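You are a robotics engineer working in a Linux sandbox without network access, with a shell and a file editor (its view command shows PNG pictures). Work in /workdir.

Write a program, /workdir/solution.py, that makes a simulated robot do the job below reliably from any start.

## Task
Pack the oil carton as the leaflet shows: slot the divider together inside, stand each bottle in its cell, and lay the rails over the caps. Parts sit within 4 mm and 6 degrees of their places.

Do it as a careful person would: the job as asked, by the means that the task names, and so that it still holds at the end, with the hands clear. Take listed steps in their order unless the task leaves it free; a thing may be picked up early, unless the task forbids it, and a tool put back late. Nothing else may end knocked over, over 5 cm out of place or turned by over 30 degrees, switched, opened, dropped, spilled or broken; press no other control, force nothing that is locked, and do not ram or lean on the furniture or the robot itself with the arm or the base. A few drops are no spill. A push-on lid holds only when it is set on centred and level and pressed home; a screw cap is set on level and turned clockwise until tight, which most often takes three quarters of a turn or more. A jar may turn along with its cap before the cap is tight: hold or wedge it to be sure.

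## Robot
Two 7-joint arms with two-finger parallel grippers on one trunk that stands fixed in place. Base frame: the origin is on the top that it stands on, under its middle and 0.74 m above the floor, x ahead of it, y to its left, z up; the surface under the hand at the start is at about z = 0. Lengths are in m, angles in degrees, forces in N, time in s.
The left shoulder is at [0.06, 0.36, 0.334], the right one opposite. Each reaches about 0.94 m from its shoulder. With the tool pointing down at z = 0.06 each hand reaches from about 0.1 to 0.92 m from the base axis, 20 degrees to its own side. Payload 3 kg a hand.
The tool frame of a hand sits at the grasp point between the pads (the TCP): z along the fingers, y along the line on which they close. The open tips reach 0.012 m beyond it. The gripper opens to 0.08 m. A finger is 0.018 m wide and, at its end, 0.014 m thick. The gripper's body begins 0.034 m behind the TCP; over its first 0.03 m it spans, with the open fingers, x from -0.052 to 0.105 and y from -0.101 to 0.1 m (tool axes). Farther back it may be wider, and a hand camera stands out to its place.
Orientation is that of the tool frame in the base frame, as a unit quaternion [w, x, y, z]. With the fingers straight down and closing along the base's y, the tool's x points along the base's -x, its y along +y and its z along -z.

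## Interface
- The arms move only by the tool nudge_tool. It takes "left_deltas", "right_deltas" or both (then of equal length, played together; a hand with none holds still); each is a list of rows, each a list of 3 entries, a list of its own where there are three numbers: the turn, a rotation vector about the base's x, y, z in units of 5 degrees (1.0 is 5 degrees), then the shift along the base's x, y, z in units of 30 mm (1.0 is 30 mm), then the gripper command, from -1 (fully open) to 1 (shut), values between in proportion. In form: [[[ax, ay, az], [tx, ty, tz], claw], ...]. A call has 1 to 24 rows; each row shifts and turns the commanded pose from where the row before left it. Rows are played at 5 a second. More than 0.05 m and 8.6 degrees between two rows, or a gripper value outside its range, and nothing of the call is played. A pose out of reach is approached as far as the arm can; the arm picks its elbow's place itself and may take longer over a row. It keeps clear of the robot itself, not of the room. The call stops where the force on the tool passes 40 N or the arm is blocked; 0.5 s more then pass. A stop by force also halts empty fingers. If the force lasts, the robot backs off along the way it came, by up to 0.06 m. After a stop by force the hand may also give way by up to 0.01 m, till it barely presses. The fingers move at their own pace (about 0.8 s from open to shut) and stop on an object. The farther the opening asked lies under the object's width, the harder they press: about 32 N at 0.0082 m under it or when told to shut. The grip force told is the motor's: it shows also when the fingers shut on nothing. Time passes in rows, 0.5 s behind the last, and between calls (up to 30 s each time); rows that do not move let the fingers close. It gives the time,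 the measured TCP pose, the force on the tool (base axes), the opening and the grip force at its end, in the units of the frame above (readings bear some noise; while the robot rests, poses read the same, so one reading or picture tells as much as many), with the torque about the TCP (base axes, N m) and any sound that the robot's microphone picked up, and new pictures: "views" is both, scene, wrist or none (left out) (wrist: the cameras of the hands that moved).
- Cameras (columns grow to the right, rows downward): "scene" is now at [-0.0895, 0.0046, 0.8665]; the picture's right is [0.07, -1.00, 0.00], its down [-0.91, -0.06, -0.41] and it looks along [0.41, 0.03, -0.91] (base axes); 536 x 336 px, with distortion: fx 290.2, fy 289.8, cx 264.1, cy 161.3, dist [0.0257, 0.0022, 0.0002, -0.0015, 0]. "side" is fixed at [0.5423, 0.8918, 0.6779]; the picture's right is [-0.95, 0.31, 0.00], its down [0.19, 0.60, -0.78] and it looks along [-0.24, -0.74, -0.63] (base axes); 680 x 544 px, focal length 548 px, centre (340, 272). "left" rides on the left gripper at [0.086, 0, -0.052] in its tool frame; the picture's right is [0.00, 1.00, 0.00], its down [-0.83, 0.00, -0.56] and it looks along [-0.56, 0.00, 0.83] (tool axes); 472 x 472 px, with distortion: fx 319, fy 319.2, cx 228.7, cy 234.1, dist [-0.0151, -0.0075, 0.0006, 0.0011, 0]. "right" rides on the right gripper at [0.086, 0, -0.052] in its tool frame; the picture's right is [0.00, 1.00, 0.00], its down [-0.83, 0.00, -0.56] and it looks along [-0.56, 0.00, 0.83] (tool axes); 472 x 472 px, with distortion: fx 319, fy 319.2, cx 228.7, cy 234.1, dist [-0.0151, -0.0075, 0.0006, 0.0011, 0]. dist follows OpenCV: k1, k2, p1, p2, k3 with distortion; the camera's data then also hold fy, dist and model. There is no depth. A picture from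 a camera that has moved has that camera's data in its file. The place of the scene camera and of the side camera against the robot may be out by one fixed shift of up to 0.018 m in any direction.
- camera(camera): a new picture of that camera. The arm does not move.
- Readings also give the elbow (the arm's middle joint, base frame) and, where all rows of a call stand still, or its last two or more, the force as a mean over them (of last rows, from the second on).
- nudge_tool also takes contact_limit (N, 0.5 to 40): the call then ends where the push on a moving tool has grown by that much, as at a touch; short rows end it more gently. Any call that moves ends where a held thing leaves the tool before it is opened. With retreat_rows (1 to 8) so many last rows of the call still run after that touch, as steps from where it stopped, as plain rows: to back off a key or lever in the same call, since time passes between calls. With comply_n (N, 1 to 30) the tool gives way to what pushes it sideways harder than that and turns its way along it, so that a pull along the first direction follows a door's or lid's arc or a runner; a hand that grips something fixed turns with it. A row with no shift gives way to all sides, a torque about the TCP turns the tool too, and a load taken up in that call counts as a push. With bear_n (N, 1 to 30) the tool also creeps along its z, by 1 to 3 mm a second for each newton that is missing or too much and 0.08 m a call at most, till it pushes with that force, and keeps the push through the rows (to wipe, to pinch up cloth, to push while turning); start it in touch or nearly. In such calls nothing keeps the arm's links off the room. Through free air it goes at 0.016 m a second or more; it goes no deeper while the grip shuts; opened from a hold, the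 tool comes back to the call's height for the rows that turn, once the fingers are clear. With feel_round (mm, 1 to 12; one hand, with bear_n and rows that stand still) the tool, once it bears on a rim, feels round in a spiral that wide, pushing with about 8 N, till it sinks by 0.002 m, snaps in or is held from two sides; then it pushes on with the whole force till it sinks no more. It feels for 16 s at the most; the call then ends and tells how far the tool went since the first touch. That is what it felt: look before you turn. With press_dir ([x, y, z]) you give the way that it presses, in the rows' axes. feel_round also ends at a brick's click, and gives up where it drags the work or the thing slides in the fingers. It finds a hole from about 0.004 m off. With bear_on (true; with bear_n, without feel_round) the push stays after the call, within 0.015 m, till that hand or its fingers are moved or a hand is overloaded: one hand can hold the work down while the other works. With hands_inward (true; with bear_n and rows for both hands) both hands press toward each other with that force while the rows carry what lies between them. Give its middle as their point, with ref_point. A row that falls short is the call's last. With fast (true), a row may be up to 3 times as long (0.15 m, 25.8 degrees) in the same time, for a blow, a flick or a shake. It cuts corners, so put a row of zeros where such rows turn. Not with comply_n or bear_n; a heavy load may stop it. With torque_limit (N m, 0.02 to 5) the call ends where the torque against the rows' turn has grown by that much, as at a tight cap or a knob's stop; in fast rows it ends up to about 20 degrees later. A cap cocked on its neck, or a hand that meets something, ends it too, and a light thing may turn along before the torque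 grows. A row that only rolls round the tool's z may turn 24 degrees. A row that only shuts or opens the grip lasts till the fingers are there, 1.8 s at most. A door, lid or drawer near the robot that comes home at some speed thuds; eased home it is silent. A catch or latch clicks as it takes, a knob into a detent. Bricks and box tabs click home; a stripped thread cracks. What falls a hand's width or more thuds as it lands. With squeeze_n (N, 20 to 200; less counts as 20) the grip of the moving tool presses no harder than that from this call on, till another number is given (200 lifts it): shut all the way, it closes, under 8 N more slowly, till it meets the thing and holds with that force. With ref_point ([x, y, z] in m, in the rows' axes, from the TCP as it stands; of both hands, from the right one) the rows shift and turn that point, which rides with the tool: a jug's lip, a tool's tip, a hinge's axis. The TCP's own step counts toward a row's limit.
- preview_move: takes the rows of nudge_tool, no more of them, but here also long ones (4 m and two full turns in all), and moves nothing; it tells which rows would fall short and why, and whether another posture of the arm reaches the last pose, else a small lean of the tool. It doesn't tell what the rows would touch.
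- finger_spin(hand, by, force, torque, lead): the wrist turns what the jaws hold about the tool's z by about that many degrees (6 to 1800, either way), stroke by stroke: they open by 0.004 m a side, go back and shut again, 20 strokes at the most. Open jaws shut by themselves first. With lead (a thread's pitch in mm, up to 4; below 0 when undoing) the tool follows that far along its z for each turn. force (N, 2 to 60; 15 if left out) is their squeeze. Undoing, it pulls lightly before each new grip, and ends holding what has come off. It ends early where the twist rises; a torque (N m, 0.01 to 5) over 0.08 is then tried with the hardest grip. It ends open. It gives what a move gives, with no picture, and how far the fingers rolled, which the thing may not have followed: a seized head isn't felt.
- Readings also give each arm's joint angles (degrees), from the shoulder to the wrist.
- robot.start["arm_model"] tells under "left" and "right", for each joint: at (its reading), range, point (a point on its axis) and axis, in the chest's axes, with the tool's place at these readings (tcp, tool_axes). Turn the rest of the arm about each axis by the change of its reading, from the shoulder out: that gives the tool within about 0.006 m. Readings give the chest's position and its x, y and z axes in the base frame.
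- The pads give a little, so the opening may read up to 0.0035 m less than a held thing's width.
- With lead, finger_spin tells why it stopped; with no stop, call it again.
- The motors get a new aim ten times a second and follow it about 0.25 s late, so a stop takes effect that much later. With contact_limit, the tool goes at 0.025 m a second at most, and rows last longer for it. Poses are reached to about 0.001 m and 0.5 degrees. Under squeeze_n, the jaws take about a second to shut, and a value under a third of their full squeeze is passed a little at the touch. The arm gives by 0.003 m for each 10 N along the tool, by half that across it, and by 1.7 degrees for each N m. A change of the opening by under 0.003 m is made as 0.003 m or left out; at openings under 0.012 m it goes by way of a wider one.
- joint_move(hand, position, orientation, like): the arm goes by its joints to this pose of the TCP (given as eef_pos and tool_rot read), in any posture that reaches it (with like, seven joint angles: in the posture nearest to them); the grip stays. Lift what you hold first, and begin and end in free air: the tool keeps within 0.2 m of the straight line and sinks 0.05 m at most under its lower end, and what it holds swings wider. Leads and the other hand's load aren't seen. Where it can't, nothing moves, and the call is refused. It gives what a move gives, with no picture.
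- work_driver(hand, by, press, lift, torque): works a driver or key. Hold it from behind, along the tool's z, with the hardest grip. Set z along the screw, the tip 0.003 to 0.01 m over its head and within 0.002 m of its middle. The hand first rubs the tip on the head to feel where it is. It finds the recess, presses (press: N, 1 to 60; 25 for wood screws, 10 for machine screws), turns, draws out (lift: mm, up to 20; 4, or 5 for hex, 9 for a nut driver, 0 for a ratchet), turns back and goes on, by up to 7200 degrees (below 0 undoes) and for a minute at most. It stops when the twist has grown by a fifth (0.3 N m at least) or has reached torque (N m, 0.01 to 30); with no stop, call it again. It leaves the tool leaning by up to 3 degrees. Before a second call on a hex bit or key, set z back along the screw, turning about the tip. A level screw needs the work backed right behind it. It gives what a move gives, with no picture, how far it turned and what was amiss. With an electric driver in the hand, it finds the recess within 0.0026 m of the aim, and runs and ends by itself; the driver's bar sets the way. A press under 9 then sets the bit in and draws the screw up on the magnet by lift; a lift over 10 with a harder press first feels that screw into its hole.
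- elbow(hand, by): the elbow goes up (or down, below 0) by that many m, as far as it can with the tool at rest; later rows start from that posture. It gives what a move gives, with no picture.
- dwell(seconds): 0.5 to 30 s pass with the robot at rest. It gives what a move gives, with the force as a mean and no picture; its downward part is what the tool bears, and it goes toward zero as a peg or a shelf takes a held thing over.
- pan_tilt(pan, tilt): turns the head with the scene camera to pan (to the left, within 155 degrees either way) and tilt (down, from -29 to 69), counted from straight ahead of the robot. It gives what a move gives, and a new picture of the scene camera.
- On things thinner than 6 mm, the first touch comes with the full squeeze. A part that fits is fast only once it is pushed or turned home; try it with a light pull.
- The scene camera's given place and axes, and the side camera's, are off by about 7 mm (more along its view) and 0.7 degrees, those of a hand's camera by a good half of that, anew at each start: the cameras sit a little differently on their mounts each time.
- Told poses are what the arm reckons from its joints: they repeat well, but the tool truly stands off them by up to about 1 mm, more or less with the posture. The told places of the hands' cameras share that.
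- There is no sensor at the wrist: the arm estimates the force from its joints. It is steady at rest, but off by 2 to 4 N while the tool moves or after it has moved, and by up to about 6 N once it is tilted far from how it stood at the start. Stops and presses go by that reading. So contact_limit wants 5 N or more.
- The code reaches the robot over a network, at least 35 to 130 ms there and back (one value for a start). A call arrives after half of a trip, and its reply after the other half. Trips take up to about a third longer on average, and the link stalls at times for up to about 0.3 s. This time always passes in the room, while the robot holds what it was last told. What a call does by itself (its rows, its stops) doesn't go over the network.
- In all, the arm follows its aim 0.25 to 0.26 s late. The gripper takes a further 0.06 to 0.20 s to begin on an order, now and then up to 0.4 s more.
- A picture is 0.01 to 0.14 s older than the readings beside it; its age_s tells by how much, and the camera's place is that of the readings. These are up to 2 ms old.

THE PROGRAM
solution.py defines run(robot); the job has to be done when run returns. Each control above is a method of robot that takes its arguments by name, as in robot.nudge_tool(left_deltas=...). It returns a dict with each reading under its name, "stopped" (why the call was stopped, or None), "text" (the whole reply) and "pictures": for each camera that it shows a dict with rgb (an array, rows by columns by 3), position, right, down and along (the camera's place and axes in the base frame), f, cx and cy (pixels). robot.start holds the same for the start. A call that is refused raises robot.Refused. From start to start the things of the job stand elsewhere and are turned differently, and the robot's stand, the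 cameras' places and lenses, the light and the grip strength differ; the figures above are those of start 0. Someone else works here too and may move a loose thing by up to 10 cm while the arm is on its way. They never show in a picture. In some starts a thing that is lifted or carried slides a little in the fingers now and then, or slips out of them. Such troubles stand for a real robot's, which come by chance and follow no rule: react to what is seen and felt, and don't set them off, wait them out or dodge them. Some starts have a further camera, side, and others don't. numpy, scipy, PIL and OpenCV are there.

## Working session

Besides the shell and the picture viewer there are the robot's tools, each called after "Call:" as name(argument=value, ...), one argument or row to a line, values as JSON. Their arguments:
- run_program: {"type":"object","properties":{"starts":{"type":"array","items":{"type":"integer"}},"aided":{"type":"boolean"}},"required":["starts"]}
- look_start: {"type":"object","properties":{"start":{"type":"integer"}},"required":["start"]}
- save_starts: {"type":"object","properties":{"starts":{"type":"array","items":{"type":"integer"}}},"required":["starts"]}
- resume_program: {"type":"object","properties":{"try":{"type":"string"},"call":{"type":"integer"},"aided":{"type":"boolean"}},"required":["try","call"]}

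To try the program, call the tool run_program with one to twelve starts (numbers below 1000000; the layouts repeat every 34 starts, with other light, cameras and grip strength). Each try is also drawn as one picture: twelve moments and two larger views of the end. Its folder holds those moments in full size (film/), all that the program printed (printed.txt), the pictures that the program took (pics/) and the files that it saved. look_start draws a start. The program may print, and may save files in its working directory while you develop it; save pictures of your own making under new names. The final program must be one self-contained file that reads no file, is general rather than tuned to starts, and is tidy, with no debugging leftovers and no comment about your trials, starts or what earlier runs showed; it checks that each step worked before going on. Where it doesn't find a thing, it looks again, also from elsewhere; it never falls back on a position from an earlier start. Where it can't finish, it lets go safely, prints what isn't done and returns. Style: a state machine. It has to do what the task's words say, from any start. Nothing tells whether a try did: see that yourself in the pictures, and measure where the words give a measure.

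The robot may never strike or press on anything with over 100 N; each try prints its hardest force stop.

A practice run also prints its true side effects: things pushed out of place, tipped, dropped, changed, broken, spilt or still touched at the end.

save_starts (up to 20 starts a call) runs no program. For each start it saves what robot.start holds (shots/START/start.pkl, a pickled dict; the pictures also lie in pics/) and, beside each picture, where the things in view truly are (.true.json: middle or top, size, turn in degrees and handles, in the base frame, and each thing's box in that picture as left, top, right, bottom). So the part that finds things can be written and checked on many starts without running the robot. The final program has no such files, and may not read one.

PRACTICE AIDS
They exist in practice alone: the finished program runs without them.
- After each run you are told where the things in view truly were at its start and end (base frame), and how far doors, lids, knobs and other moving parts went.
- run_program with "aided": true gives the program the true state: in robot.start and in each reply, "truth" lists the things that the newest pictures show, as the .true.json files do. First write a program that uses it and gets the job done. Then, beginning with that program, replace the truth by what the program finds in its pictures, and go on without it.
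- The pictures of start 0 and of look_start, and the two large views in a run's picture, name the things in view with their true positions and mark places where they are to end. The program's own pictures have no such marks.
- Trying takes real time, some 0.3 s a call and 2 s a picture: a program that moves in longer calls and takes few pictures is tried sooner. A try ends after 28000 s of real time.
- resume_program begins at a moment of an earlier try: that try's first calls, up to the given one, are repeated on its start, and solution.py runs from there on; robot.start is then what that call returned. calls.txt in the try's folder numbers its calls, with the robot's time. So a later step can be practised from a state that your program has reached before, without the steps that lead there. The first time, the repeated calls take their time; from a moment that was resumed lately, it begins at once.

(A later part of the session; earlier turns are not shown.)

```bash
cd /workdir && sed -n 290,540p src/f_scene.py; cat src/g_crew.py
```

```text
@dataclass
class Move:
    """One part's way to a slot of the carton or, without a slot, to a free frame on the table."""
    cost: float
    arm: Arm
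    part: Part
    how: Handling
    pick: Option
    goal: np.ndarray
    slot: Slot = None
    place: Option = None
    attempts: int = 0
    tried: list = field(default_factory=list)

    @property
    def hold(self):
        return self.how.holds[self.pick.hold].frame


SWINGS = ((0.0,), (-45.0, 45.0), (-80.0, 80.0))
EFFORTS = [(swings, slant) for swings in SWINGS[:2] for slant in (0.0, 0.08)] + [(SWINGS[2], 0.0)]
EASY_COST = 8.0
HARD_COST = 12.0
STANDOFF = 0.035
LOOKING_OPENING = 0.04


def way_up(tool):
    """The steepest direction in which the tool's pads can slide off what is between them."""
    return unit(UP - tool[2, 1] * tool[:3, 1])


def backed_off(tool, by=STANDOFF):
    return shifted(tool, by * way_up(tool))


def options(space, how, frame, holds, opening, drops=(0.0,), swings=(0.0,), slant=0.0):
    """All ways in which the arm can take or leave a part at the frame, the cheapest first.

    With a slant, the hand hovers that much farther from its shoulder instead of straight over the part.
    """
    combos = list(itertools.product(range(len(holds)), how.turns, drops))
    frames = [frame @ spot_pose((0, 0, yaw)) for _, yaw, _ in combos]
    low = np.array([shifted(f, drop * UP) @ holds[i] for f, (i, _, drop) in zip(frames, combos)])
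    outward = slant * unit(frame[:2, 3] - space.arm.chain.shoulder[:2])
    rise = max(how.hover - part_hull(how.kind, frame)[:, 2].min(), 0.07)
    lifts = np.array([(*outward, rise - drop) for _, _, drop in combos])
    ways = np.linspace([STANDOFF * way_up(tool) for tool in low], lifts, 3) if slant or frame[2, 2] < 0.999 else [lifts]
    stops = [low] + [np.array([shifted(tool, by) for tool, by in zip(low, way)]) for way in ways]
    openings = [opening] + [max(opening, LOOKING_OPENING)] * (len(ways) - 1) + [FULL_OPENING]
    costs, joints = space.rate(stops, [hand_points(opening) for opening in openings], swings)
    found = [Option(2 * cost / len(stops) + 80 * drop + 15 * slant, f, i, opening, q, drop, lift)
             for cost, f, (i, _, drop), q, lift in zip(costs, frames, combos, joints, lifts) if np.isfinite(cost)
             and (not slant or space.is_clear(part_hull(how.kind, f) + np.linspace(STANDOFF * UP, lift, 8)[:, None]))]
    return sorted(found, key=lambda option: option.cost)


def travel(start, goal):
    return np.abs(np.subtract(goal, start)).max(-1) / 100


def cheapest(moves):
    return min((move for move in moves if move is not None), key=lambda move: move.cost, default=None)


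class Planner:
    """Chooses the part, the arm, the grip and the posture for each move."""

    def __init__(self, arms, scene):
        self.arms, self.scene = arms, scene

    def other(self, arm):
        return self.arms[arm is self.arms[0]]

    def space(self, arm, without=None):
        """The arm's room while the other arm is parked."""
        return Space(arm, self.other(arm).chain, self.other(arm).parked, self.scene.blocks(without))

    def picks(self, arm, part, how, swings=(0.0,), slant=0.0):
        opening = how.release if self.scene.in_carton(part.frame) else how.opening
        space, edge, found = self.space(arm, part), pose((STRIP_HEIGHT - 0.008) * UP), []
        for roll in how.rolls:
            frame = part.frame @ edge @ pose(axes=turn([roll, 0, 0])) @ inverse(edge)
            if frame[2, 2] >= part.frame[2, 2] - 0.01:
                found += [replace(pick, cost=pick.cost + abs(roll) / 10)
                          for pick in options(space, how, frame, how.frames(), opening, swings=swings, slant=slant)]
        return sorted(found, key=lambda pick: pick.cost)

    def moves(self, arm, part, how, goals, swings=(0.0,), slant=0.0):
        """The arm's ways of taking the part to the goals, which are frames with a cost of their own."""
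        picks = self.picks(arm, part, how, swings, slant)[:60]
        used, space = sorted({pick.hold for pick in picks}), self.space(arm, part)
        for goal, extra in goals if picks else ():
            places = options(space, how, goal, [how.holds[i].frame for i in used], how.release, how.drops, swings)
            for pick in picks:
                rest = [place.cost + travel(pick.joints, place.joints) for place in places if used[place.hold] == pick.hold]
                if rest:
                    hold = how.holds[pick.hold]
                    cost = pick.cost + min(rest) + 0.7 * travel(arm.joints, pick.joints) + 2 * part.failures
                    yield Move(cost + extra + hold.cost + hold.penalty * self.scene.in_carton(goal), arm, part, how, pick, goal)

    def best_move(self, parts, goals, holding=handling):
        """The cheapest move of one of the parts to one of the goals, or None."""
        best = None
        for effort in EFFORTS if goals else ():
            best = cheapest([best] + [move for arm in self.arms for part in parts
                                      for move in self.moves(arm, part, holding(part.kind), goals, *effort)])
            if best is not None and best.cost < EASY_COST + goals[0][1]:
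                break
        return best

    def spare_goals(self, part, away_from=()):
        """Free frames, each with the cost of taking the part from there to a slot of its kind; the cheapest first."""
        seat, tried, goals = self.scene.frame_of(self.scene.empty(part.kind)[0]), [], []
        for frame in self.scene.free_frames(part):
            out = [np.linalg.norm(frame[:2, 3] - arm.chain.shoulder[:2]) for arm in self.arms]
            crowded = any(np.linalg.norm(frame[:2, 3] - other[:2, 3]) < 0.22 for other in away_from)
            known = any((np.abs(wrap(pose_spot(frame) - spot, 180)) < (0.11, 0.11, 50)).all() for spot in tried)
            if 0.33 < min(out) < 0.55 and not crowded and not known:
                tried.append(pose_spot(frame))
                move = cheapest(move for arm in self.arms for move in
                                self.moves(arm, Part(part.kind, frame), handling(part.kind), [(seat, 0)]))
                if move is not None:
                    goals.append((frame, move.cost))
                if len(tried) == 24:
                    break
        return sorted(goals, key=lambda goal: goal[1])[:12]

    def lying_goals(self, part):
        """Handy frames for a fallen bottle that can't be stood up from where it lies."""
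        frames = [on_side((*frame[:2, 3], yaw)) for frame, _ in self.spare_goals(part)[:4] for yaw in (90, 180, 270)]
        return [(frame, HARD_COST) for frame in frames if self.space(self.arms[0], part).is_clear(part_hull(part.kind, frame))]

    def plan(self, slot, parts):
        """The next move towards filling the slot with one of the parts. What is astray or would get hemmed in comes first."""
        urgent = [part for part in self.scene.loose if part.astray or slot.kind in COLOURS and self.gets_hemmed_in(part)]
        for part in sorted(urgent, key=lambda part: part in parts):
            move = self.fetch(slot, [part]) if part in parts else self.best_move([part], self.spare_goals(part))
            if move is None and not part.astray:
                move = self.clear_around([part])
            if move is not None:
                return move
        rest = [part for part in parts if not part.astray]
        return self.fetch(slot, rest) or self.clear_around(parts)

    def fetch(self, slot, parts):
        """The move that takes one of the parts straight to the slot or, if that is hard, to a handier place first."""
        move = self.best_move(parts, [(self.scene.frame_of(slot), 0)])
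        if move is not None:
            move.slot = slot
        movable = [part for part in parts if part.kind not in STRIP_LENGTH and (move is None or not part.set_aside)]
        if movable and (move is None or move.cost > HARD_COST):
            move = cheapest([move, self.best_move(movable, self.spare_goals(movable[0]))])
        for part in parts:
            if move is None and part.fallen:
                move = (self.rescue_bottle(part) if part.kind in COLOURS else self.rescue_strip(part, slot)) or self.drag(part)
        return move

    def rescue_bottle(self, part):
        """A move that stands a fallen bottle up, or lays it down where it is easier to take; or None."""
        lying = self.lying_goals(part)
        return self.best_move([part], self.spare_goals(part) + lying, across) or self.best_move([part], lying)

    def rescue_strip(self, part, slot):
        """A move that rights a fallen strip, or takes it across its width for the other hand to take over; or None."""
        seat, how = self.scene.frame_of(slot), across(part.kind)
        move = self.best_move([part], [(seat, 0)], righting)
        if move is None:
            moves = [Move(pick.cost + how.holds[pick.hold].cost, arm, part, how, pick, seat)
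                     for arm in self.arms for swings in SWINGS[:2] for pick in self.picks(arm, part, how, swings)]
            move = next((move for move in sorted(moves, key=lambda move: move.cost)[:8]
                         if self.meeting(move, move.hold) is not None), None)
        return move and replace(move, slot=slot)

    def meeting(self, move, hold):
        """The posture in which the move's arm holds out its strip, and the other arm's move from there on; or None."""
        giver, taker, how = move.arm, self.other(move.arm), handling(move.part.kind)
        usable = {place.hold for swings in SWINGS for place in
                  options(self.space(taker, move.part), how, move.goal, how.frames(), how.release, how.drops, swings)}
        frames = np.array([spot_pose((x, y, yaw), 0.24) @ pose(axes=turn([roll, 0, 0])) for x, y, yaw, roll in
                           lattice((0.3, 0.42), (-0.1, 0.1), range(0, 360, 30), (-55, -35, 35, 55))])
        hand = [hand_points(FULL_OPENING)]
        costs, postures = self.space(giver, move.part).rate([frames @ hold], hand)
        reach = [self.space(taker, move.part).rate([frames @ spot_pose((0, 0, yaw)) @ how.holds[0].frame], hand)[0] for yaw in how.turns]
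        rough, found = costs + np.min(reach, axis=0), []
        for i in np.argsort(rough)[:min(12, np.isfinite(rough).sum())]:
            space = Space(taker, giver.chain, postures[i], self.scene.blocks(move.part))
            found += [(postures[i], replace(move, cost=costs[i] + pick.cost + how.holds[pick.hold].cost, arm=taker, how=how, pick=pick))
                      for pick in options(space, how, frames[i], how.frames(), how.opening) if pick.hold in usable]
        return min(found, key=lambda item: item[1].cost, default=None)

    def drag(self, part):
        """A move that slides a lying part along the table to where it can be taken across its width, or None."""
        hull, is_bottle = part_hull(part.kind, part.frame), part.kind in COLOURS
        if hull[:, 2].max() > 0.05 or not is_bottle and abs(part.frame[2, 1]) < 0.8:
            return None
        bearings = heading(part.frame[:, 2 if is_bottle else 0]) + np.arange(0, 360, 180 if is_bottle else 45)
        blocks = FIXED_BLOCKS[1:] + self.scene.blocks(part)
        for distance, bearing in itertools.product(np.arange(0.03, 0.22, 0.03), bearings):
            path = np.linspace(0, distance + 0.02, 10)[:, None] * spot_pose((0, 0, bearing))[:3, 0]
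            gaps = np.array([[block.distance(hull + shift).min() for block in blocks] for shift in path])
            if (gaps < np.minimum(gaps[0], 0) - 0.003).any() or not self.can_take(part, distance * unit(path[-1])):
                continue
            move = cheapest(move for arm in self.arms for swings in SWINGS[:2]
                            for move in self.moves(arm, part, pressing(part), [(shifted(part.frame, path[-1]), 0)], swings)
                            if self.space(arm, part).is_clear(apply(part.frame @ move.hold, hand_points(0)) + path[:, None]))
            if move is not None:
                return move
        return None

    def can_take(self, part, shift):
        """Tells whether the part, once it is shifted, can be taken across its width with ease."""
        how = across(part.kind)
        return any(pick.cost < EASY_COST for arm in self.arms
                   for pick in options(self.space(arm, part), how, shifted(part.frame, shift), how.frames(), how.opening))

    def gets_hemmed_in(self, part):
        """Tells whether the part stands so near the carton that it could hardly be taken once that is full."""
        full = copy.copy(self.scene)
        if part.slot is not None or part.set_aside or np.linalg.norm(part.frame[:2, 3] - full.carton[:2]) > 0.25:
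            return False
        full.loose, full.slots = [], [replace(slot, filled=True) for slot in full.slots]
        how, later = handling(part.kind), Planner(self.arms, full)
        holds = [hold.frame for hold in how.holds if hold.cost < EASY_COST]
        picks = (pick for swings in SWINGS for arm in self.arms
                 for pick in options(later.space(arm), how, part.frame, holds, how.opening, swings=swings))
        return not any(pick.cost < HARD_COST for pick in picks)

    def clear_around(self, parts):
        """A move that takes the nearest loose neighbour of the parts out of their way, or None."""
        def distance(other):
            return min(np.linalg.norm(other.frame[:2, 3] - part.frame[:2, 3]) for part in parts)

        frames = [part.frame for part in parts] + [spot_pose(self.scene.carton)]
        for other in sorted(self.scene.loose, key=distance):
            if 0 < distance(other) < 0.25 and other.kind not in STRIP_LENGTH and other.slot is None and not other.set_aside:
                move = self.best_move([other], self.spare_goals(other, frames))
                if move is not None:
                    return move
        return None



# ---------------------------------------------------------------- moving about

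class Crew:
    """Moves the arms about the scene, one at a time, and takes pictures with them."""

    def __init__(self, arms, scene):
        self.arms, self.scene = arms, scene

    def other(self, arm):
        return self.arms[arm is self.arms[0]]

    def space(self, arm):
        other = self.other(arm)
        held = [] if other.load is None else part_blocks(other.load.part.kind, other.tool @ other.load.in_hand)
        return Space(arm, other.chain, other.joints, self.scene.blocks() + held)

    @staticmethod
    def carried(arm):
        points = hand_points(arm.opening)
        return points if arm.load is None else np.vstack([points, arm.load.points()])

    def travel(self, arm, joints):
        """Moves an arm to a posture by a clear way; tells whether it got there."""
        if np.abs(joints - arm.joints).max() < 1:
            return True
        way = self.space(arm).route(joints, self.carried(arm))
        if way is None or len(way) > 1: say('route', arm.name, None if way is None else len(way), arm.joints, joints)  #D
        if way is None:
            arm.barred.append(joints)
        for posture in way or ():
            start = arm.joints
            arrived = arm.swing(posture)
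            if arm.stopped and not arm.lost_load():
                arm.bumps.append(arm.joints)
                arm.swing(start)
            if not arrived or arm.lost_load():
                return False
        return way is not None

    def park(self, arm):
        if np.abs(arm.joints - arm.parked).max() > 15 and not self.travel(arm, arm.parked):
            arm.rise_to(0.36)
            self.travel(arm, arm.parked)

    def go(self, arm, joints):
        self.park(self.other(arm))
        return self.travel(arm, joints)

    def look_at(self, arm, target, distance, yaws, tilts=(34, 25, 15, 5)):
        """A picture of the target from the handiest of the given directions, or None."""
        self.park(self.other(arm))
        mount = camera_mount(arm.eye.error)
        ways = list(itertools.product(yaws, tilts))
        goals = np.array([tool_pose(target, yaw, tilt) @ pose(-mount[:3, 3] - distance * mount[:3, 2]) for yaw, tilt in ways])
        costs, joints = self.space(arm).rate((goals,), (self.carried(arm),))
        costs += travel(arm.joints, joints) + [0.08 * abs(tilts[0] - tilt) for _, tilt in ways]
        for i in np.argsort(costs)[:4]:
            if np.isfinite(costs[i]) and self.travel(arm, joints[i]):
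                return arm.look().without(arm.load_hulls())
        return None

    def look_with(self, arms, target, *way):
        """A picture of the target by one of the arms, by choice the one on its side; or None."""
        views = (self.look_at(arm, target, *way) for arm in sorted(arms, key=lambda arm: -arm.side * target[1]))
        return next((view for view in views if view is not None), None)


# ---------------------------------------------------------------- measuring parts close by

@dataclass
class Load:
    """A held part, its frame in the tool, and the picture and the frame from when it was gripped."""
    part: Part
    how: Handling
    in_hand: np.ndarray
    reference: View
    gripped: np.ndarray
    shown: bool = True

    def points(self):
        return apply(self.in_hand, part_points(self.part.kind))

    def fits(self, opening):
        return self.how.width[0] < opening < self.how.width[1]

    def slide_to(self, in_hand):
        """How far the part has slid, at the most, if it now has that frame in the tool."""
        return np.abs(part_hull(self.part.kind, inverse(self.gripped) @ in_hand) - part_points(self.part.kind)).max()

    def change(self, view, spread):
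        """The held bottle's or rail's frame by comparing fits to the view and to the reference, and the fit's support."""
        before, _ = fit_held(self.reference, self.part.kind, self.gripped, spread)
        now, support = fit_held(view, self.part.kind, self.in_hand, spread, search=spread is SLID)
        return now @ inverse(before) @ self.gripped, support

    def measure(self, view, keen=False):
        """Finds how the part now sits between the pads. If keen, a bottle's lean counts too."""
        kind = self.part.kind
        if self.how.grip is Grip.ACROSS:
            return
        if kind in STRIP_LENGTH:
            found, score = track_strip(self.reference, self.gripped, view, kind, self.in_hand)
        else:
            found, score = self.change(view, SWUNG if kind == "rail" else SLID if keen else SHIFTED)
            say('shifts', self.slide_to(found) * 1000, round(score, 2))  #D
            if score < (0.85 if kind == "rail" else 0.45) or self.slide_to(found) > 0.0015:
                found, score = self.change(view, SLID)
            if self.slide_to(found) < 0.0015:
                found = self.gripped
        change = inverse(self.gripped) @ found  #D
        say('held', round(score, 2), change[:3, 3] * 1000, turn_vector(change[:3, :3]), round(view.opening * 1000, 1))  #D
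        self.shown = score > 0.55
        if self.shown:
            self.in_hand = found

    def hangs_askew(self):
        """Tells whether a rail has swung or slid so far that it had better be laid down and taken anew."""
        return self.part.kind == "rail" and (not self.shown or self.slide_to(self.in_hand) > 0.025)


def sight(view, part, close=True):
    """The part's frame as the view shows it near where it is expected, or None."""
    if part.kind in COLOURS:
        frame, score = fit_bottle(view, part.kind, part.frame)
    elif part.kind == "rail":
        frame, score = fit_rail(view, part.frame, LYING)
        if score < 0.75 and part.slot is not None:
            frame, score = max((frame, score + 0.1), fit_rail(view, part.frame, PERCHED), key=lambda item: item[1])
    elif part.slot is None:
        frame, score = fit_strip(view, part.kind, part.frame, (0.003 if close else 0.011, 0.005, 0, 0, 1.5))
    else:
        frame, score = fit_strip(view, part.kind, part.frame, (0.002, 0.002, 0.004, 2, 0))
        if score < 0.7:
            frame, score = fit_strip(view, part.kind, shifted(part.frame, 0.02 * UP), (0.006, 0.003, 0.04, 16, 0))
    change = inverse(part.frame) @ frame  #D
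    say('sight', part.kind, round(score, 2), change[:3, 3] * 1000, turn_vector(change[:3, :3]))  #D
    return frame if score > 0.55 else None


def is_seated(kind, frame, seat, within=0.003):
    """Tells whether a part at the frame sits in its seat, either way round."""
    error = inverse(seat) @ frame
    if error[0, 0] < 0:
        error = error @ spot_pose((0, 0, 180))
    if kind in COLOURS:
        return np.linalg.norm(error[:2, 3]) < within
    rise = (part_hull(kind, error) - part_points(kind))[:, 2].max()
    if kind in STRIP_LENGTH:
        return rise < 0.003 and np.linalg.norm(error[:2, 3]) < within + 0.001
    return rise < 0.005 and np.linalg.norm(error[:2, 3]) < within and abs(pose_spot(error)[2]) < 2


def shows_in_place(view, part):
    """Tells whether the view shows a good part of a packed bottle's or rail's top, and that where it was put."""
    top = ring(CAP_RADIUS, BOTTLE_HEIGHT) if part.kind in COLOURS else rail_outline(RAIL[1])[0]
    frame = sight(view, part) if view.sees(apply(part.frame, top)).mean() > 0.3 else None
    return frame is not None and is_seated(part.kind, frame, part.frame)


# ---------------------------------------------------------------- ways into the carton

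def strip_entry(kind):
    """Frames of a strip over its seat: one corner dips into its groove first, then the other."""
    half, rim = STRIP_LENGTH[kind] / 2, CARTON[2] - CARTON_FLOOR

    def leaning(outward, height, rise):
        return pose((-half - outward, 0, rim + height), turn([0, -np.degrees(rise / half / 2), 0])) @ pose((half, 0, 0))

    dipped, touching, level = leaning(-0.0017, -0.003, 0.007), leaning(0.001, -0.003, 0.007), leaning(0.001, -0.003, 0)
    return [leaning(-0.0017, 0.006, 0.007), dipped, dipped, touching, touching, level, level,
            leaning(0.0003, -0.005, 0), leaning(0.0002, -0.014, 0)]


def rail_entry(side):
    """Frames of a rail over its seat: one wall dips beside the caps and lines them up, then the other follows."""
    wall, caps = side * (RAIL[1] / 2 - RAIL_WALL), RAIL[2] - RAIL_WALL

    def leaning(outward, height, roll):
        return pose((0, wall + side * outward, caps + height), turn([-side * roll, 0, 0])) @ pose((0, -wall, 0))

    dipped, touching, level = leaning(0.003, -0.003, 12), leaning(-0.001, -0.003, 12), leaning(-0.001, -0.003, 0)
    return [leaning(0.003, 0.006, 12), dipped, dipped, touching, touching, level, level, leaning(0, -0.007, 0)]


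def entry(kind, attempt):
    """Frames, relative to the seat, through which a part goes in. The first is still clear of everything."""
    if kind in COLOURS:
        return [pose((0, 0, 0.1))]
    return rail_entry(1 if attempt % 2 else -1) if kind == "rail" else strip_entry(kind)
```

```bash
cd /workdir && sed -n 1,280p src/h_job.py
```

```text
# ---------------------------------------------------------------- the job

class State(Enum):
    WAKE = auto()
    SURVEY = auto()
    CALIBRATE = auto()
    LOCATE = auto()
    SEARCH = auto()
    RUMMAGE = auto()
    CHOOSE = auto()
    APPROACH = auto()
    GRASP = auto()
    DRAG = auto()
    HAND_OVER = auto()
    CARRY = auto()
    INSERT = auto()
    PUT_BACK = auto()
    SET_DOWN = auto()
    VERIFY = auto()
    INSPECT = auto()
    LOST = auto()
    FINISH = auto()
    STOP = auto()


SURVEY_POINTS = ((0.33, 0.55), (0.42, 0.27), (0.25, 0.02))
SURVEY_YAWS = (0, 0, 30, -30, 60, -60, 15, -15)
MOST_TRIES = 12
MOST_ATTEMPTS = 6
TOUCH = 10
LIGHT_TOUCH = 5


class Job:
    def __init__(self, robot):
        self.arms = [Arm(robot, name) for name in HANDS]
        self.scene = Scene()
        self.crew = Crew(self.arms, self.scene)
        self.planner = Planner(self.arms, self.scene)
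        self.move = self.whereabouts = None
        self.overview = []
        self.calibrated = self.overlooked = self.inspected = self.searched = False
        self.surveys = 0

    def run(self):
        state = State.WAKE
        while state is not State.STOP:
            if any(arm.lost_load() for arm in self.arms):
                state = State.LOST
            say('--', state.name)  #D
            state = getattr(self, state.name.lower())()

    def is_carrying(self):
        return any(arm.load is not None for arm in self.arms)

    # -------- states that find things

    def wake(self):
        for arm in self.arms:
            x, y, z = arm.tool[:3, 3]
            arm.slide(pose((min(x, max(x - 0.06, 0.5)), y, max(z, 0.4)), arm.tool[:3, :3]), step=0.04, opening=FULL_OPENING)
        return State.SURVEY

    def survey(self):
        """Takes pictures of the whole table, from other sides each time that it has not led to a packed part."""
        if self.surveys == len(SURVEY_YAWS):
            return State.PUT_BACK if self.is_carrying() else State.FINISH
        yaws = SURVEY_YAWS[self.surveys] + np.array((0, -15, 15, -30, 30) if self.surveys else (0,))
        self.surveys += 1
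        self.overview, self.searched = [], False
        for arm in self.arms[::-1]:
            views = [self.crew.look_at(arm, (x, arm.side * y, 0), 0.55, yaws) for x, y in SURVEY_POINTS[::-arm.side]]
            views = [view for view in views if view is not None]
            if views and not self.calibrated:
                middle = min(views, key=lambda view: abs(view.camera[1, 3]))
                arm.eye.white = np.median(middle.raw[100:320].reshape(-1, 3), axis=0)
                calibrate_on_pads(arm.eye, views)
            self.overview += views
        if not self.overview:
            return State.SURVEY
        scene, carton = self.scene, find_carton(self.overview, Plan(*TABLE, 0.005))
        if scene.leaflet is None:
            leaflet = find_leaflet(self.overview)
            say('leaflet', leaflet.x * MM, round(leaflet.support, 2))  #D
            if leaflet.support < 0.85 - 0.05 * self.surveys:
                return State.SURVEY
            scene.leaflet, scene.wall = leaflet.x, find_wall(self.overview, leaflet.x)
        if carton is None:
            return State.SURVEY
        scene.move_carton(carton)
        return State.LOCATE if self.calibrated else State.CALIBRATE

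    def calibrate(self):
        scene = self.scene
        for arm in self.arms[::-1]:
            views = [self.crew.look_at(arm, (*scene.carton[:2], 0.03), 0.3, -arm.side * np.arange(first, first + 61, 20))
                     for first in (110, -20)]
            views = [view for view in views if view is not None]
            views += [view for view in self.overview if view.eye is arm.eye and view.sees(scene.carton_hull()).all()]
            fit = calibrate_on_carton(arm.eye, views, scene.carton) if views else None
            if fit: say('calib', arm.name, len(views), fit.x[:3] * 1000, fit.x[3:6], fit.x[6:9] * MM, round(fit.support, 2))  #D
            if fit is None or fit.support < 0.6:
                return State.SURVEY
            scene.carton = fit.x[6:9]
        self.calibrated = True
        return State.LOCATE

    def locate(self):
        """Finds the loose parts in the survey's pictures."""
        scene, views = self.scene, self.overview
        known = [scene.carton_hull()] + scene.packed_hulls()
        bottles = find_fallen(views, Plan(*TABLE, 0.004))
        fallen = [part_hull(*bottle) for bottle in bottles]
        bottles += find_bottles([view.without(fallen) for view in views], Plan(*TABLE, 0.002))
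        parts = [Part(colour, frame) for colour, frame in bottles if not scene.in_carton(frame)]
        parts += [Part("rail", frame) for frame in find_rails(views, Plan(*TABLE, 0.003), known) if not scene.in_rack(frame)]
        for part, old in itertools.product(parts, scene.loose):
            if part.kind == old.kind and np.linalg.norm(part.frame[:3, 3] - old.frame[:3, 3]) < 0.02:
                part.failures, part.set_aside = old.failures, old.set_aside
        scene.loose = parts + [part for part in scene.loose if part.slot is not None]
        known += [part_hull(part.kind, part.frame) for part in parts]
        strip_is_astray = sum(not slot.filled for slot in scene.slots if slot.kind in STRIP_LENGTH) > len(scene.racked)
        if scene.racked and not self.is_carrying() and not self.locate_rack(known) and not strip_is_astray:
            return State.SURVEY
        scene.loose += [Part(RACK_ORDER[i], rack_frame(scene.rack, i), i) for i in scene.racked]
        say('survey', scene.carton * MM, scene.rack * MM, scene.leaflet, scene.wall, ''.join(sorted(p.kind[0] for p in scene.loose)))  #D
        keep('scene', scene)  #D
        return State.CARRY if self.is_carrying() else State.CHOOSE

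    def locate_rack(self, known):
        scene = self.scene
        untouched = len(scene.racked) == len(RACK_ORDER)
        spot = find_rack(self.overview, Plan(*TABLE, 0.005), known) if untouched else scene.rack
        for distance, reach, turn_reach in ((0.27, 0.04, 14), (0.36, 0.12, 35)) if spot is not None else ():
            view = self.crew.look_with(self.arms, (*spot[:2], 0.05), distance, range(0, 360, 15))
            if view is not None:
                found, score = fit_rack(view.without(known), spot, scene.racked, reach, turn_reach)
                say('rack', found * MM, score)  #D
                if score > 0.5:
                    scene.rack = found
                    return True
        return False

    def search(self):
        """Looks into the carton for a part that is missing from the table."""
        scene, slot = self.scene, self.scene.next_slot()
        view = self.overlook(self.arms)
        if view is None:
            return State.SURVEY
        self.searched = True
        if slot.kind not in COLOURS:
            for other in scene.empty(slot.kind):
                part = Part(slot.kind, scene.frame_of(other), slot=other)
                if scene.misses(slot.kind) and not self.check(view, part):
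                    part.slot = slot
            return State.RUMMAGE if slot.kind in STRIP_LENGTH and scene.misses(slot.kind) else State.CHOOSE
        for colour, frame in find_bottles([view], Plan.around(scene.carton, 0.13, 0.002), CARTON_FLOOR):
            cell = scene.cell_at(frame)
            say('search', colour, None if cell is None else (cell.kind, cell.filled))  #D
            if colour != slot.kind or cell is None or cell.filled:
                continue
            if cell.kind == colour:
                self.check(view, Part(colour, scene.frame_of(cell), slot=cell))
            else:
                scene.loose.append(Part(colour, frame, slot=slot))
        return State.CHOOSE

    def rummage(self):
        """Looks from all round for a strip that has fallen: where it was last known, or else where the survey hints at it."""
        scene, kind = self.scene, self.scene.next_slot().kind
        if self.whereabouts is None:
            frame, _ = find_stray(scene.edge_maps(self.overview), kind, scene.carton, 1.0)
            self.whereabouts = scene.carton if frame is None else Part(kind, frame).middle()
        target, self.whereabouts = (*self.whereabouts[:2], 0.05), None
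        views = [self.crew.look_with(self.arms, target, 0.4, range(0, 360, 30))]
        views += [self.crew.look_with(self.arms, target, 0.36, yaw + np.array((0, -20, 20, -35, 35)), (5, 15))
                  for yaw in (0, 90, 180, 270)]
        views = [view for view in views if view is not None]
        frame, score = find_stray(scene.edge_maps(views), kind, target, 0.25) if len(views) > 2 else (None, 0)
        keep('target', target); keep('scene', scene); keep('stray', frame)  #D
        say('stray', len(views), round(score, 2), None if frame is None else (Part(kind, frame).middle() * 1000, frame[:3, 2]))  #D
        if score < 0.16:
            return State.SURVEY
        scene.loose.append(Part(kind, frame, astray=True))
        return State.CHOOSE

    def confirm_carton(self, arm, view):
        """Trims the carton's spot by a close view; tells whether that view leaves no doubt of it."""
        scene, view = self.scene, view.without(arm.load_hulls())
        rim = view.without(scene.packed_hulls())
        near = fit_carton([rim], scene.carton, (3, 2, 2), (0.0007, 0.0007, 0.4))
        far = fit_carton([rim], scene.carton, (16, 10, 5, 3, 2))
        if self.overlooked:
            agrees = near.support > 0.5
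        else:
            agrees = near.support > max(0.6, far.support - 0.04) and near.weakest_support > 0.33
        say('carton', agrees, (near.x - scene.carton) * MM, round(near.support, 2), round(near.weakest_support, 2), (far.x - scene.carton) * MM, round(far.support, 2))  #D
        if agrees:
            scene.carton = near.x
        elif self.move.part.kind == "rail":
            agrees = any(shows_in_place(view, part) for part in scene.top_layer())
        return agrees

    def overlook(self, arms):
        """Finds the carton anew from straight above it; gives that view, or None."""
        scene = self.scene
        view = self.crew.look_with(arms, (*scene.carton[:2], CARTON[2]), 0.26, scene.carton[2] + np.arange(0, 360, 30))
        if view is None:
            return None
        known, rough = scene.carton, find_carton([view], Plan.around(scene.carton, 0.3, 0.005))
        for start in [known] if rough is None else [known, rough]:
            scene.move_carton(start)
            fit = fit_carton([view.without(scene.packed_hulls())], scene.carton, (6, 3, 2, 2))
            say('overlook', (fit.x - known) * MM, round(fit.support, 2), round(fit.weakest_support, 2))  #D
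            if fit.support > 0.55 and fit.weakest_support > 0.3:
                scene.carton = fit.x
            elif not any(shows_in_place(view, part) for part in scene.top_layer()):
                continue
            self.overlooked = True
            return view
        scene.carton = known
        return None

    # -------- states that fetch one part

    def choose(self):
        scene, slot = self.scene, self.scene.next_slot()
        if not self.inspected and (slot is None or slot.kind == "rail" and not scene.packed(("rail",))):
            return State.INSPECT
        if slot is None or slot.tries == MOST_TRIES:
            return State.FINISH
        if scene.misses(slot.kind) and not self.searched:
            return State.SEARCH
        parts = ([part for part in scene.loose if part.slot is slot]
                 or [part for part in scene.loose if part.kind == slot.kind and part.slot is None])
        self.move = self.planner.plan(slot, parts) if parts else None
        if self.move is None:
            say('NO PLAN', slot.kind, len(parts))  #D
            if parts and parts[0].slot is slot and is_seated(slot.kind, parts[0].frame, scene.frame_of(slot), 0.0055):
                print(f"A part ({slot.kind}) sits a little off its place and can't be taken again.")
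                scene.settle(parts[0])
                return State.CHOOSE
            return State.SURVEY
        m = self.move; say('plan', m.part.kind, m.arm.name, round(m.cost, 1), m.how.grip.name, 'hold', m.pick.hold, m.part.frame[:2, 3] * 1000, m.pick.joints.round(), 'slot' if m.slot else m.goal[:2, 3])  #D
        slot.tries, self.overlooked = slot.tries + 1, False
        return State.APPROACH

    def approach(self):
        """Goes over the part and down to it, measuring it on the way."""
        arm, part, pick = self.move.arm, self.move.part, self.move.pick
        grip = inverse(part.frame) @ pick.frame @ self.move.hold
        part.failures += 1
        if not (self.crew.go(arm, pick.joints) and arm.can_slide(part.frame @ grip)):
            return State.CHOOSE
        hover, self.whereabouts = arm.tool, part.middle()
        for close in (False, True):
            arrived = not close or arm.slide(backed_off(part.frame @ grip), opening=max(pick.opening, LOOKING_OPENING))
            frame = self.find_again(arm.look(), part, close) if arrived else None
            if frame is None:
                arm.slide(hover, opening=FULL_OPENING)
                if part.slot is not None:
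                    self.scene.take(part)
                return State.SURVEY
            pick.frame, part.frame = frame @ inverse(part.frame) @ pick.frame, frame
            if not close and part.slot is not None and is_seated(part.kind, frame, self.scene.frame_of(part.slot)):
                self.scene.settle(part)
                return State.CHOOSE
        return State.DRAG if self.move.how.grip is Grip.PRESS else State.GRASP

    def find_again(self, view, part, close):
        """The part's frame in a view from over it, or None. One view can only confirm where a stray strip lies."""
        if not part.astray:
            return sight(view, part, close)
        say('plate', plate_scores(self.scene.edge_maps([view]), part.kind, part.frame[None], SOFT), refine_plate(self.scene.edge_maps([view]), part.kind, part.frame)[1])  #D
        return part.frame if close or refine_plate(self.scene.edge_maps([view]), part.kind, part.frame)[1] > 0.05 else None

    @staticmethod
    def reach_in(move):
```

```bash
cd /workdir && sed -n 280,540p src/h_job.py; cat devhook.py; cat drop1.py; cat t29.py; cat sim4.py
```

```text
    def reach_in(move):
        """Takes the fingers the last stretch to the hold, and on till they touch if they are to; tells whether they are there."""
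        arm, goal = move.arm, move.pick.frame @ move.hold
        arm.slide(backed_off(goal, 0.025), opening=move.pick.opening)
        if not move.how.sink:
            return arm.slide(goal, step=0.008, contact_limit=TOUCH)
        arm.slide(backed_off(goal, -move.how.sink), step=0.004, contact_limit=LIGHT_TOUCH)
        say('sunk', (goal - arm.tool)[:3, 3] @ way_up(goal) * 1000)  #D
        return (goal - arm.tool)[:3, 3] @ way_up(goal) > 0

    def take_hold(self, move):
        """Grips the move's part and makes it the arm's load; tells whether that worked. If not, the hand backs off."""
        arm, part, how, pick = move.arm, move.part, move.how, move.pick
        if self.reach_in(move):
            arm.grip(how.clasp, squeeze_n=how.squeeze)
        else:
            arm.barred.append(pick.joints)
        say('grip', (inverse(pick.frame @ move.hold) @ arm.tool)[:3, 3] * 1000, arm.opening)  #D
        if not how.width[0] < arm.opening < how.width[1]:
            arm.grip(pick.opening)
            self.lift(move)
            arm.grip(FULL_OPENING)
            return False
        view, in_hand = arm.look(), inverse(move.hold)
        in_hand[[0, 2], 3] = (inverse(view.tool) @ pick.frame)[[0, 2], 3]
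        if part.astray and how.grip is Grip.PROPER:
            rough = in_hand  #D
            frame, score = fit_strip(view, part.kind, view.tool @ in_hand, (0.005, 0, 0.005, 5, 0), masked=False)
            in_hand = inverse(view.tool) @ frame
            say('in hand', round(score, 2), (inverse(rough) @ in_hand)[:3, 3] * 1000, turn_vector((inverse(rough) @ in_hand)[:3, :3]))  #D
        arm.load = Load(part, how, in_hand, view, in_hand)
        return True

    @staticmethod
    def lift(move):
        goal = move.pick.frame @ move.hold
        return move.arm.slide(backed_off(goal), shifted(goal, move.pick.lift))

    def grasp(self):
        move, arm, part = self.move, self.move.arm, self.move.part
        if not self.take_hold(move):
            return State.SURVEY
        self.scene.take(part)
        if self.lift(move) and part.kind == "rail":
            arm.load.measure(arm.look())
        return State.HAND_OVER if part.astray and move.how.grip is Grip.ACROSS else State.CARRY

    def drag(self):
        """Slides a lying part along the table under the closed fingertips; then it is looked for anew."""
        move, arm = self.move, self.move.arm
        shift = (move.goal - move.part.frame)[:3, 3] * (1, 1, 0)
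        if self.reach_in(move):
            arm.slide(shifted(arm.tool, shift), step=0.008, bear_n=LIGHT_TOUCH, press_dir=(-UP).tolist())
            self.whereabouts = move.part.middle() + shift
        arm.rise_to(arm.tool[2, 3] + move.pick.lift[2])
        arm.grip(FULL_OPENING)
        return State.SURVEY

    def hand_over(self):
        """The other hand takes a strip that is held across its width by its top edge."""
        move, giver, load = self.move, self.move.arm, self.move.arm.load
        move.attempts += 1
        meeting = self.planner.meeting(move, inverse(load.in_hand)) if move.attempts <= MOST_ATTEMPTS else None
        if meeting is None:
            return State.PUT_BACK
        posture, onward = meeting
        say('meeting', round(onward.cost, 1), posture.round(), onward.pick.joints.round(), onward.pick.hold)  #D
        taker, pick = onward.arm, onward.pick
        if not (self.crew.go(giver, posture) and self.crew.travel(taker, pick.joints)):
            return State.HAND_OVER
        frame, score = fit_strip(taker.look(), load.part.kind, giver.tool @ load.in_hand, (0.004, 0.006, 0.002, 0, 6))
        change = inverse(giver.tool @ load.in_hand) @ frame; say('offered', round(score, 2), change[:3, 3] * 1000, turn_vector(change[:3, :3]))  #D
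        if score < 0.5:
            taker.barred.append(pick.joints)
            return State.HAND_OVER
        pick.frame = max((frame @ spot_pose((0, 0, yaw)) for yaw in onward.how.turns), key=lambda f: f[:3, 0] @ pick.frame[:3, 0])
        goal = pick.frame @ onward.hold
        if not (taker.can_slide(goal) and taker.slide(backed_off(goal), opening=pick.opening) and self.take_hold(onward)):
            return State.HAND_OVER
        giver.load, onward.attempts, self.move = None, 0, onward
        giver.grip(load.how.release)
        normal = pick.frame[:3, 1]
        giver.slide(shifted(giver.tool, -0.06 * np.sign(normal @ giver.tool[:3, 2]) * normal))
        giver.grip(FULL_OPENING)
        return State.CARRY

    def carry(self):
        """Takes the held part over its goal, by choice with the camera over the carton."""
        move, arm, how = self.move, self.move.arm, self.move.how
        if move.slot is not None:
            move.goal = self.scene.frame_of(move.slot)
        hold = inverse(arm.load.in_hand)
        inward = (*self.scene.carton[:2], 0) - move.goal[:3, 3] if move.slot is not None else np.zeros(3)
        for swings in SWINGS:
            places = options(self.planner.space(arm), how, move.goal, [hold], how.release, how.drops, swings)
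            places.sort(key=lambda place: place.cost + travel(arm.joints, place.joints) - 12 * inward @ place.frame[:3, 0])
            for place in places[:12:1 + len(places) // 8]:
                if self.crew.go(arm, place.joints) and arm.can_slide(shifted(place.frame, place.drop * UP) @ hold):
                    move.place = place
                    return State.SET_DOWN if move.slot is None else State.INSERT
                if arm.lost_load():
                    return State.LOST
        return State.PUT_BACK

    # -------- states that leave one part

    def insert(self):
        move, arm, load, kind = self.move, self.move.arm, self.move.arm.load, self.move.part.kind
        move.attempts += 1
        if move.attempts > MOST_ATTEMPTS:
            return State.PUT_BACK
        view = arm.look()
        still = self.load_kept_still(view)
        if load.hangs_askew() and move.slot.tries < MOST_TRIES / 2:
            return State.PUT_BACK
        if not still:
            return State.CARRY
        if not self.confirm_carton(arm, view):
            return State.CARRY if self.overlook([arm]) else State.SURVEY
        seat = self.scene.frame_of(move.slot) @ inverse(move.goal) @ move.place.frame
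        hold, hover, self.overlooked = inverse(load.in_hand), arm.tool[2, 3], False
        above, *steps = [seat @ frame @ hold for frame in entry(kind, move.attempts)]
        if (arm.slide(above) and (not steps or arm.slide(*steps, step=0.004, contact_limit=TOUCH))
                and not arm.lost_load()):
            self.lower(arm, shifted(seat, move.place.drop * UP))
        if arm.lost_load():
            return State.LOST
        if kind not in COLOURS:
            load.measure(arm.look())
        error = inverse(seat) @ arm.tool @ load.in_hand
        say('at seat', error[:3, 3] * 1000, turn_vector(error[:3, :3]))  #D
        if apply(error, part_points(kind))[:, 2].max() > part_size(kind)[2] + move.how.engaged:
            arm.rise_to(hover)
            return State.INSERT
        move.part.frame, move.part.slot = seat, move.slot
        self.release(arm, hover)
        return State.VERIFY

    def load_kept_still(self, view):
        """Measures the held part; tells whether the arm's planned posture still suits it."""
        load = self.move.arm.load
        planned = load.in_hand
        load.measure(view, keen=self.move.attempts in (2, 4))
        return np.abs(load.in_hand - planned).max() < 0.06

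    @staticmethod
    def lower(arm, frame):
        """Lowers the held part to the frame; after a touch it tries once more, a little more firmly."""
        for limit in (TOUCH, 1.5 * TOUCH):
            if arm.slide(frame @ inverse(arm.load.in_hand), step=0.01, contact_limit=limit) or arm.lost_load():
                break
            if (arm.tool @ arm.load.in_hand)[2, 3] - frame[2, 3] > arm.load.how.engaged:
                break

    @staticmethod
    def release(arm, hover):
        how, arm.load = arm.load.how, None
        arm.grip(how.release)
        arm.slide(backed_off(arm.tool))
        arm.rise_to(hover, FULL_OPENING)

    def put_back(self):
        """Gives up this grip: the part goes to a free place, or back to where it came from."""
        move, part = self.move, self.move.part
        frames = [] if part.kind in STRIP_LENGTH else [frame for frame, _ in self.planner.spare_goals(part)]
        frames += [part.frame] if part.slot is None else []
        frames = [frame for frame in frames if not any(np.allclose(frame, goal) for goal in move.tried)]
        if not frames:
            return State.FINISH
        move.slot, move.goal = None, frames[0]
        move.tried.append(frames[0])
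        return State.CARRY

    def set_down(self):
        move, arm, part = self.move, self.move.arm, self.move.part
        hover = arm.tool[2, 3]
        if not self.load_kept_still(arm.look()):
            return State.CARRY
        arm.slide(shifted(move.place.frame, 0.1 * UP) @ inverse(arm.load.in_hand))
        self.lower(arm, shifted(move.place.frame, move.place.drop * UP))
        if arm.lost_load():
            return State.LOST
        if (arm.tool @ arm.load.in_hand)[2, 3] - move.goal[2, 3] > 0.012:
            arm.rise_to(hover)
            return State.PUT_BACK
        self.release(arm, hover)
        part.frame, part.slot, part.failures, part.set_aside = move.place.frame, None, 0, True
        self.scene.leave(part)
        return State.CHOOSE

    # -------- states that check the work

    def check(self, view, part):
        """Marks the part's slot as filled if the view shows it seated; a badly seated part counts as loose."""
        seat = part.frame
        part.frame = sight(view, part)
        part.slot.filled = part.frame is not None and is_seated(part.kind, part.frame, seat)
        if part.frame is not None and not part.slot.filled:
            say('BADLY SEATED')  #D
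            self.scene.loose.append(part)
        return part.slot.filled

    def verify(self):
        arm, part = self.move.arm, self.move.part
        view, in_carton = arm.look(), inverse(spot_pose(self.scene.carton)) @ part.frame
        if not self.confirm_carton(arm, view):
            self.overlook([arm])
        part.frame = spot_pose(self.scene.carton) @ in_carton
        if self.check(view, part):
            self.surveys, self.inspected = 0, False
            arm.barred.clear()
        return State.CHOOSE if part.frame is not None else State.SURVEY

    def inspect(self):
        """Checks the top layer as a whole: the bottles before the rails go on, and the rails at the end."""
        scene = self.scene
        view = self.overlook(self.arms)
        if view is None:
            return State.SURVEY
        for part in scene.top_layer():
            if view.sees(part_hull(part.kind, part.frame)).mean() > 0.6:
                self.check(view, part)
        self.inspected = True
        return State.CHOOSE

    def lost(self):
        """The part has left the fingers: the hand goes up, and the part is looked for."""
        arm = self.move.arm
        say('LOST', arm.load.part.kind, arm.tool[:3, 3] * 1000, arm.opening)  #D
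        arm.look()  #D
        arm.load, self.whereabouts = None, arm.tool[:3, 3]
        arm.rise_to(0.22)
        arm.grip(FULL_OPENING)
        arm.look()  #D
        return State.SURVEY

    def finish(self):
        for arm in self.arms:
            if arm.load is not None:
                height = apply(arm.tool, arm.load.points())[:, 2].min()
                arm.slide(shifted(arm.tool, -height * UP), step=0.01, contact_limit=TOUCH)
                self.release(arm, 0.25)
        for arm in sorted(self.arms, key=lambda arm: arm.tool[2, 3]):
            self.crew.park(arm)
        missing = [slot.kind for slot in self.scene.slots if not slot.filled]
        print("Not packed: " + ", ".join(missing) if missing else "The carton is packed.")
        return State.STOP


def run(robot):
    return dev_run(robot)  #D
    Job(robot).run()

import pickle, time, traceback, copy
np.set_printoptions(precision=2, suppress=True, linewidth=220)
MM = np.array([1000, 1000, 1])
DEV = {'views': [], 'keep': {}, 'job': None, 'calls': 0, 'out': None, 'last': None, 'state': ''}
def say(*a):
    if a[0] == '--':
        DEV['state'] = a[1]
        if a[1] in ('GRASP', 'RELEASE', 'VERIFY', 'APPROACH', 'CARRY'): return
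    print('#%d v%d' % (DEV['calls'], len(DEV['views']) - 1), *[round(float(x), 4) if isinstance(x, (float, np.floating)) else x for x in a], file=DEV['out'], flush=True)
def keep(name, x):
    if isinstance(x, Scene): x = dict(carton=x.carton, rack=x.rack, leaflet=x.leaflet, wall=x.wall, loose=[(p.kind, p.frame.copy()) for p in x.loose])
    DEV['keep'].setdefault(name, []).append(copy.deepcopy(x))
def logged(arm, view):
    j = DEV['job']; m = j.move
    DEV['views'].append(dict(hand=arm.name, call=DEV['calls'], tool=view.tool, opening=view.opening, state=DEV['state'], kind=m.part.kind if m else None,
        in_hand=None if arm.load is None else arm.load.in_hand.copy(), carton=None if j.scene.carton is None else j.scene.carton.copy(), slot=None if m is None or m.slot is None else j.scene.slots.index(m.slot),
        filled=[s.filled for s in j.scene.slots], truth=DEV['last'].get('truth'), pic={k: v for k, v in DEV['last']['pictures'][arm.name].items() if k != 'rgb'}))
    return view
class Spy:
    def __init__(s, robot): s.r = robot; s.start = robot.start; s.Refused = robot.Refused; s.log = []
    def __getattr__(s, name):
        def call(**k):
            DEV['calls'] += 1
            try: reply = getattr(s.r, name)(**k)
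            except s.r.Refused as e:
                say('REFUSED', name, str(e)[:150]); raise
            DEV['last'] = reply
            s.log.append((DEV['calls'], name, k, {a: b for a, b in reply.items() if a not in ('pictures', 'text')}))
            odd = {a: b for a, b in reply.items() if b is not None and not (a in ('text', 'pictures', 'time', 'truth', 'taken') or 'joints allow' in a or 'so far' in a or 'every row' in a or a.startswith(('left_', 'right_', 'chest', 'head')))}
            if odd: say('NOTE', name, str(odd)[:230])
            return reply
        return call
def dev_run(robot):
    DEV['out'] = open('out.txt', 'w'); spy = Spy(robot); t = time.process_time()
    DEV['job'] = job = Job(spy)
    try:
        if 'preset' in globals(): preset(job)
        job.run()
    except BaseException: say('CRASH', traceback.format_exc()); print('CRASH')
    say('END cpu', round(time.process_time() - t), 'time', [l[3].get('time') for l in spy.log if l[3].get('time')][-1:])
    pickle.dump(dict(views=DEV['views'], keep=DEV['keep'], log=spy.log, eyes={a.name: (a.eye.error, a.eye.white) for a in job.arms}), open('dev.pkl', 'wb'))
def preset(job):
    rng = np.random.default_rng(int(job.arms[0].tool[0, 3] * 1e5))
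    which, frac = rng.integers(0, 5), rng.uniform(0.05, 1.15)
    travel0 = job.crew.travel
    class Done(Exception): pass
    def carry():
        if sum(s.filled for s in job.scene.slots) != which: return Job.carry(job)
        arm = job.move.arm
        def fake(a, joints):
            if a is not arm: return travel0(a, joints)
            goal = arm.chain.forward(joints)[0][0]
            rows = arm.rows((goal,), 0.04)
            k = min(int(frac * len(rows)), len(rows))
            rows = rows[:k + 3] + [[[0.0] * 3, [0.0] * 3, 1.0]] * 2
            arm.play([[r[0], r[1], 1.0 if i < k else 0.7] for i, r in enumerate(rows)])
            raise Done
        job.crew.travel = fake
        try: Job.carry(job)
        except Done: pass
        job.crew.travel = travel0
        say('DROPPED', which, round(frac, 2), arm.tool[:3, 3] * 1000)
        target = (*arm.tool[:2, 3], 0.05); keep('target', target); keep('scene', job.scene)
        arm.load = None; arm.rise_to(0.25); arm.grip(FULL_OPENING); DEV['state'] = 'RUMMAGE'
        job.crew.look_with(job.arms, target, 0.4, range(0, 360, 30))
        for yaw in (0, 90, 180, 270):
            job.crew.look_with(job.arms, target, 0.36, yaw + np.array((0, -20, 20, -35, 35)), (5, 15))
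        return State.STOP
    job.carry = carry
# offline: plan for fallen strips.  python t29.py RUN START...
from t26 import *
import os
run=int(sys.argv[1])
def arms_of(s):
    class R: start=st(s%34)
    arms=[Arm(R,h) for h in HANDS]
    for a in arms: a.joints=a.parked
    return arms
for s in map(int,sys.argv[2:]):
    views,sc,kind,target,m=case(run,s); c='stray_%d_%d.pkl'%(run,s)
    if not os.path.exists(c): pickle.dump(find_stray(sc.edge_maps(views),kind,target,0.25),open(c,'wb'))
    f,score=pickle.load(open(c,'rb')); g=Part(kind,f,astray=True); sc.loose.append(g); pl=Planner(arms_of(s),sc); t=time.time(); out=[]
    for _ in range(2):
        mv=pl.fetch(sc.next_slot(),[g])
        if mv is None: out.append('NONE'); break
        h=mv.hold; out.append('%s %s cost %.1f at %s'%(mv.how.grip.name,mv.arm.name,mv.cost,h[:3,3]*1000))
        if mv.how.grip is Grip.ACROSS:
            q,o=pl.meeting(mv,mv.hold); out.append('meet %.1f %s %s hold %d'%(o.cost,q.round(),o.pick.joints.round(),o.pick.hold))
        if mv.how.grip is not Grip.PRESS: break
        out.append(str((mv.goal-g.frame)[:2,3]*1000)); g.frame=mv.goal
    print(s,kind,round(np.degrees(np.arccos(f[2,2]))),*out,'(%.0fs)'%(time.time()-t),flush=True)
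# offline: a bottle topples near where it stood; is there a plan?  python sim4.py LAYOUT...
from sim3 import *
rng=np.random.default_rng(int(sys.argv[1]))
for L in map(int,sys.argv[1:]):
    K=layout(L); out=[]
    class R: start=st(L)
    arms=[Arm(R,h) for h in HANDS]
    for a in arms: a.joints=a.parked
    for trial in range(3):
        sc=Scene(); sc.leaflet=K['leaflet']; sc.carton=K['carton']; sc.rack=K['rack']; sc.wall=K['wall']; sc.racked=[]
        sc.loose=[Part(k,f) for k,f in K['loose'] if k not in STRIP_LENGTH]
        n=5+rng.integers(12)
        for s in sc.slots[:n]:
            s.filled=True
            if s.kind in COLOURS: sc.loose.remove(next(p for p in sc.loose if p.kind==s.kind))
        slot=sc.slots[n]; g=next(p for p in sc.loose if p.kind==slot.kind); blocks=FIXED_BLOCKS[1:]+sc.blocks(g)+[standing(spot_pose(sc.carton),CARTON)]
        for _ in range(200):
            a=rng.uniform(0,360); spot=np.r_[g.frame[:2,3]+rng.uniform(0.03,0.1)*np.array([np.cos(np.radians(a)),np.sin(np.radians(a))]),a+rng.normal()*30]
            f=spot_pose(spot,BOTTLE_RADIUS)@pose((-BOTTLE_HEIGHT/2,0,0),turn([0,90,0]))
            if all(b.distance(part_hull(g.kind,f)).min()>0 for b in blocks): break
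        g.frame=f; pl=Planner(arms,sc); t=time.time(); seq=[]
        for _ in range(4):
            m=pl.plan(slot,[g])
            if m is None: seq.append('NONE%s'%spot); break
            tilt=round(np.degrees(np.arccos(-handling(m.part.kind).holds[m.pick.hold].frame[2,2]))*np.sign(-handling(m.part.kind).holds[m.pick.hold].frame[0,2]))
            seq.append('%s%s%.0f/%d%s'%('*' if m.part is g else m.part.kind[0],m.arm.name[0].upper(),m.cost,tilt,'!' if m.slot else ''))
            if m.part is g and (m.slot or is_upright(m.goal)): break
            if m.slot: break
            m.part.frame=m.goal; m.part.set_aside=True
        out.append(' '.join(seq)+' (%.0fs)'%(time.time()-t))
    print(L,' | '.join(out),flush=True)
```

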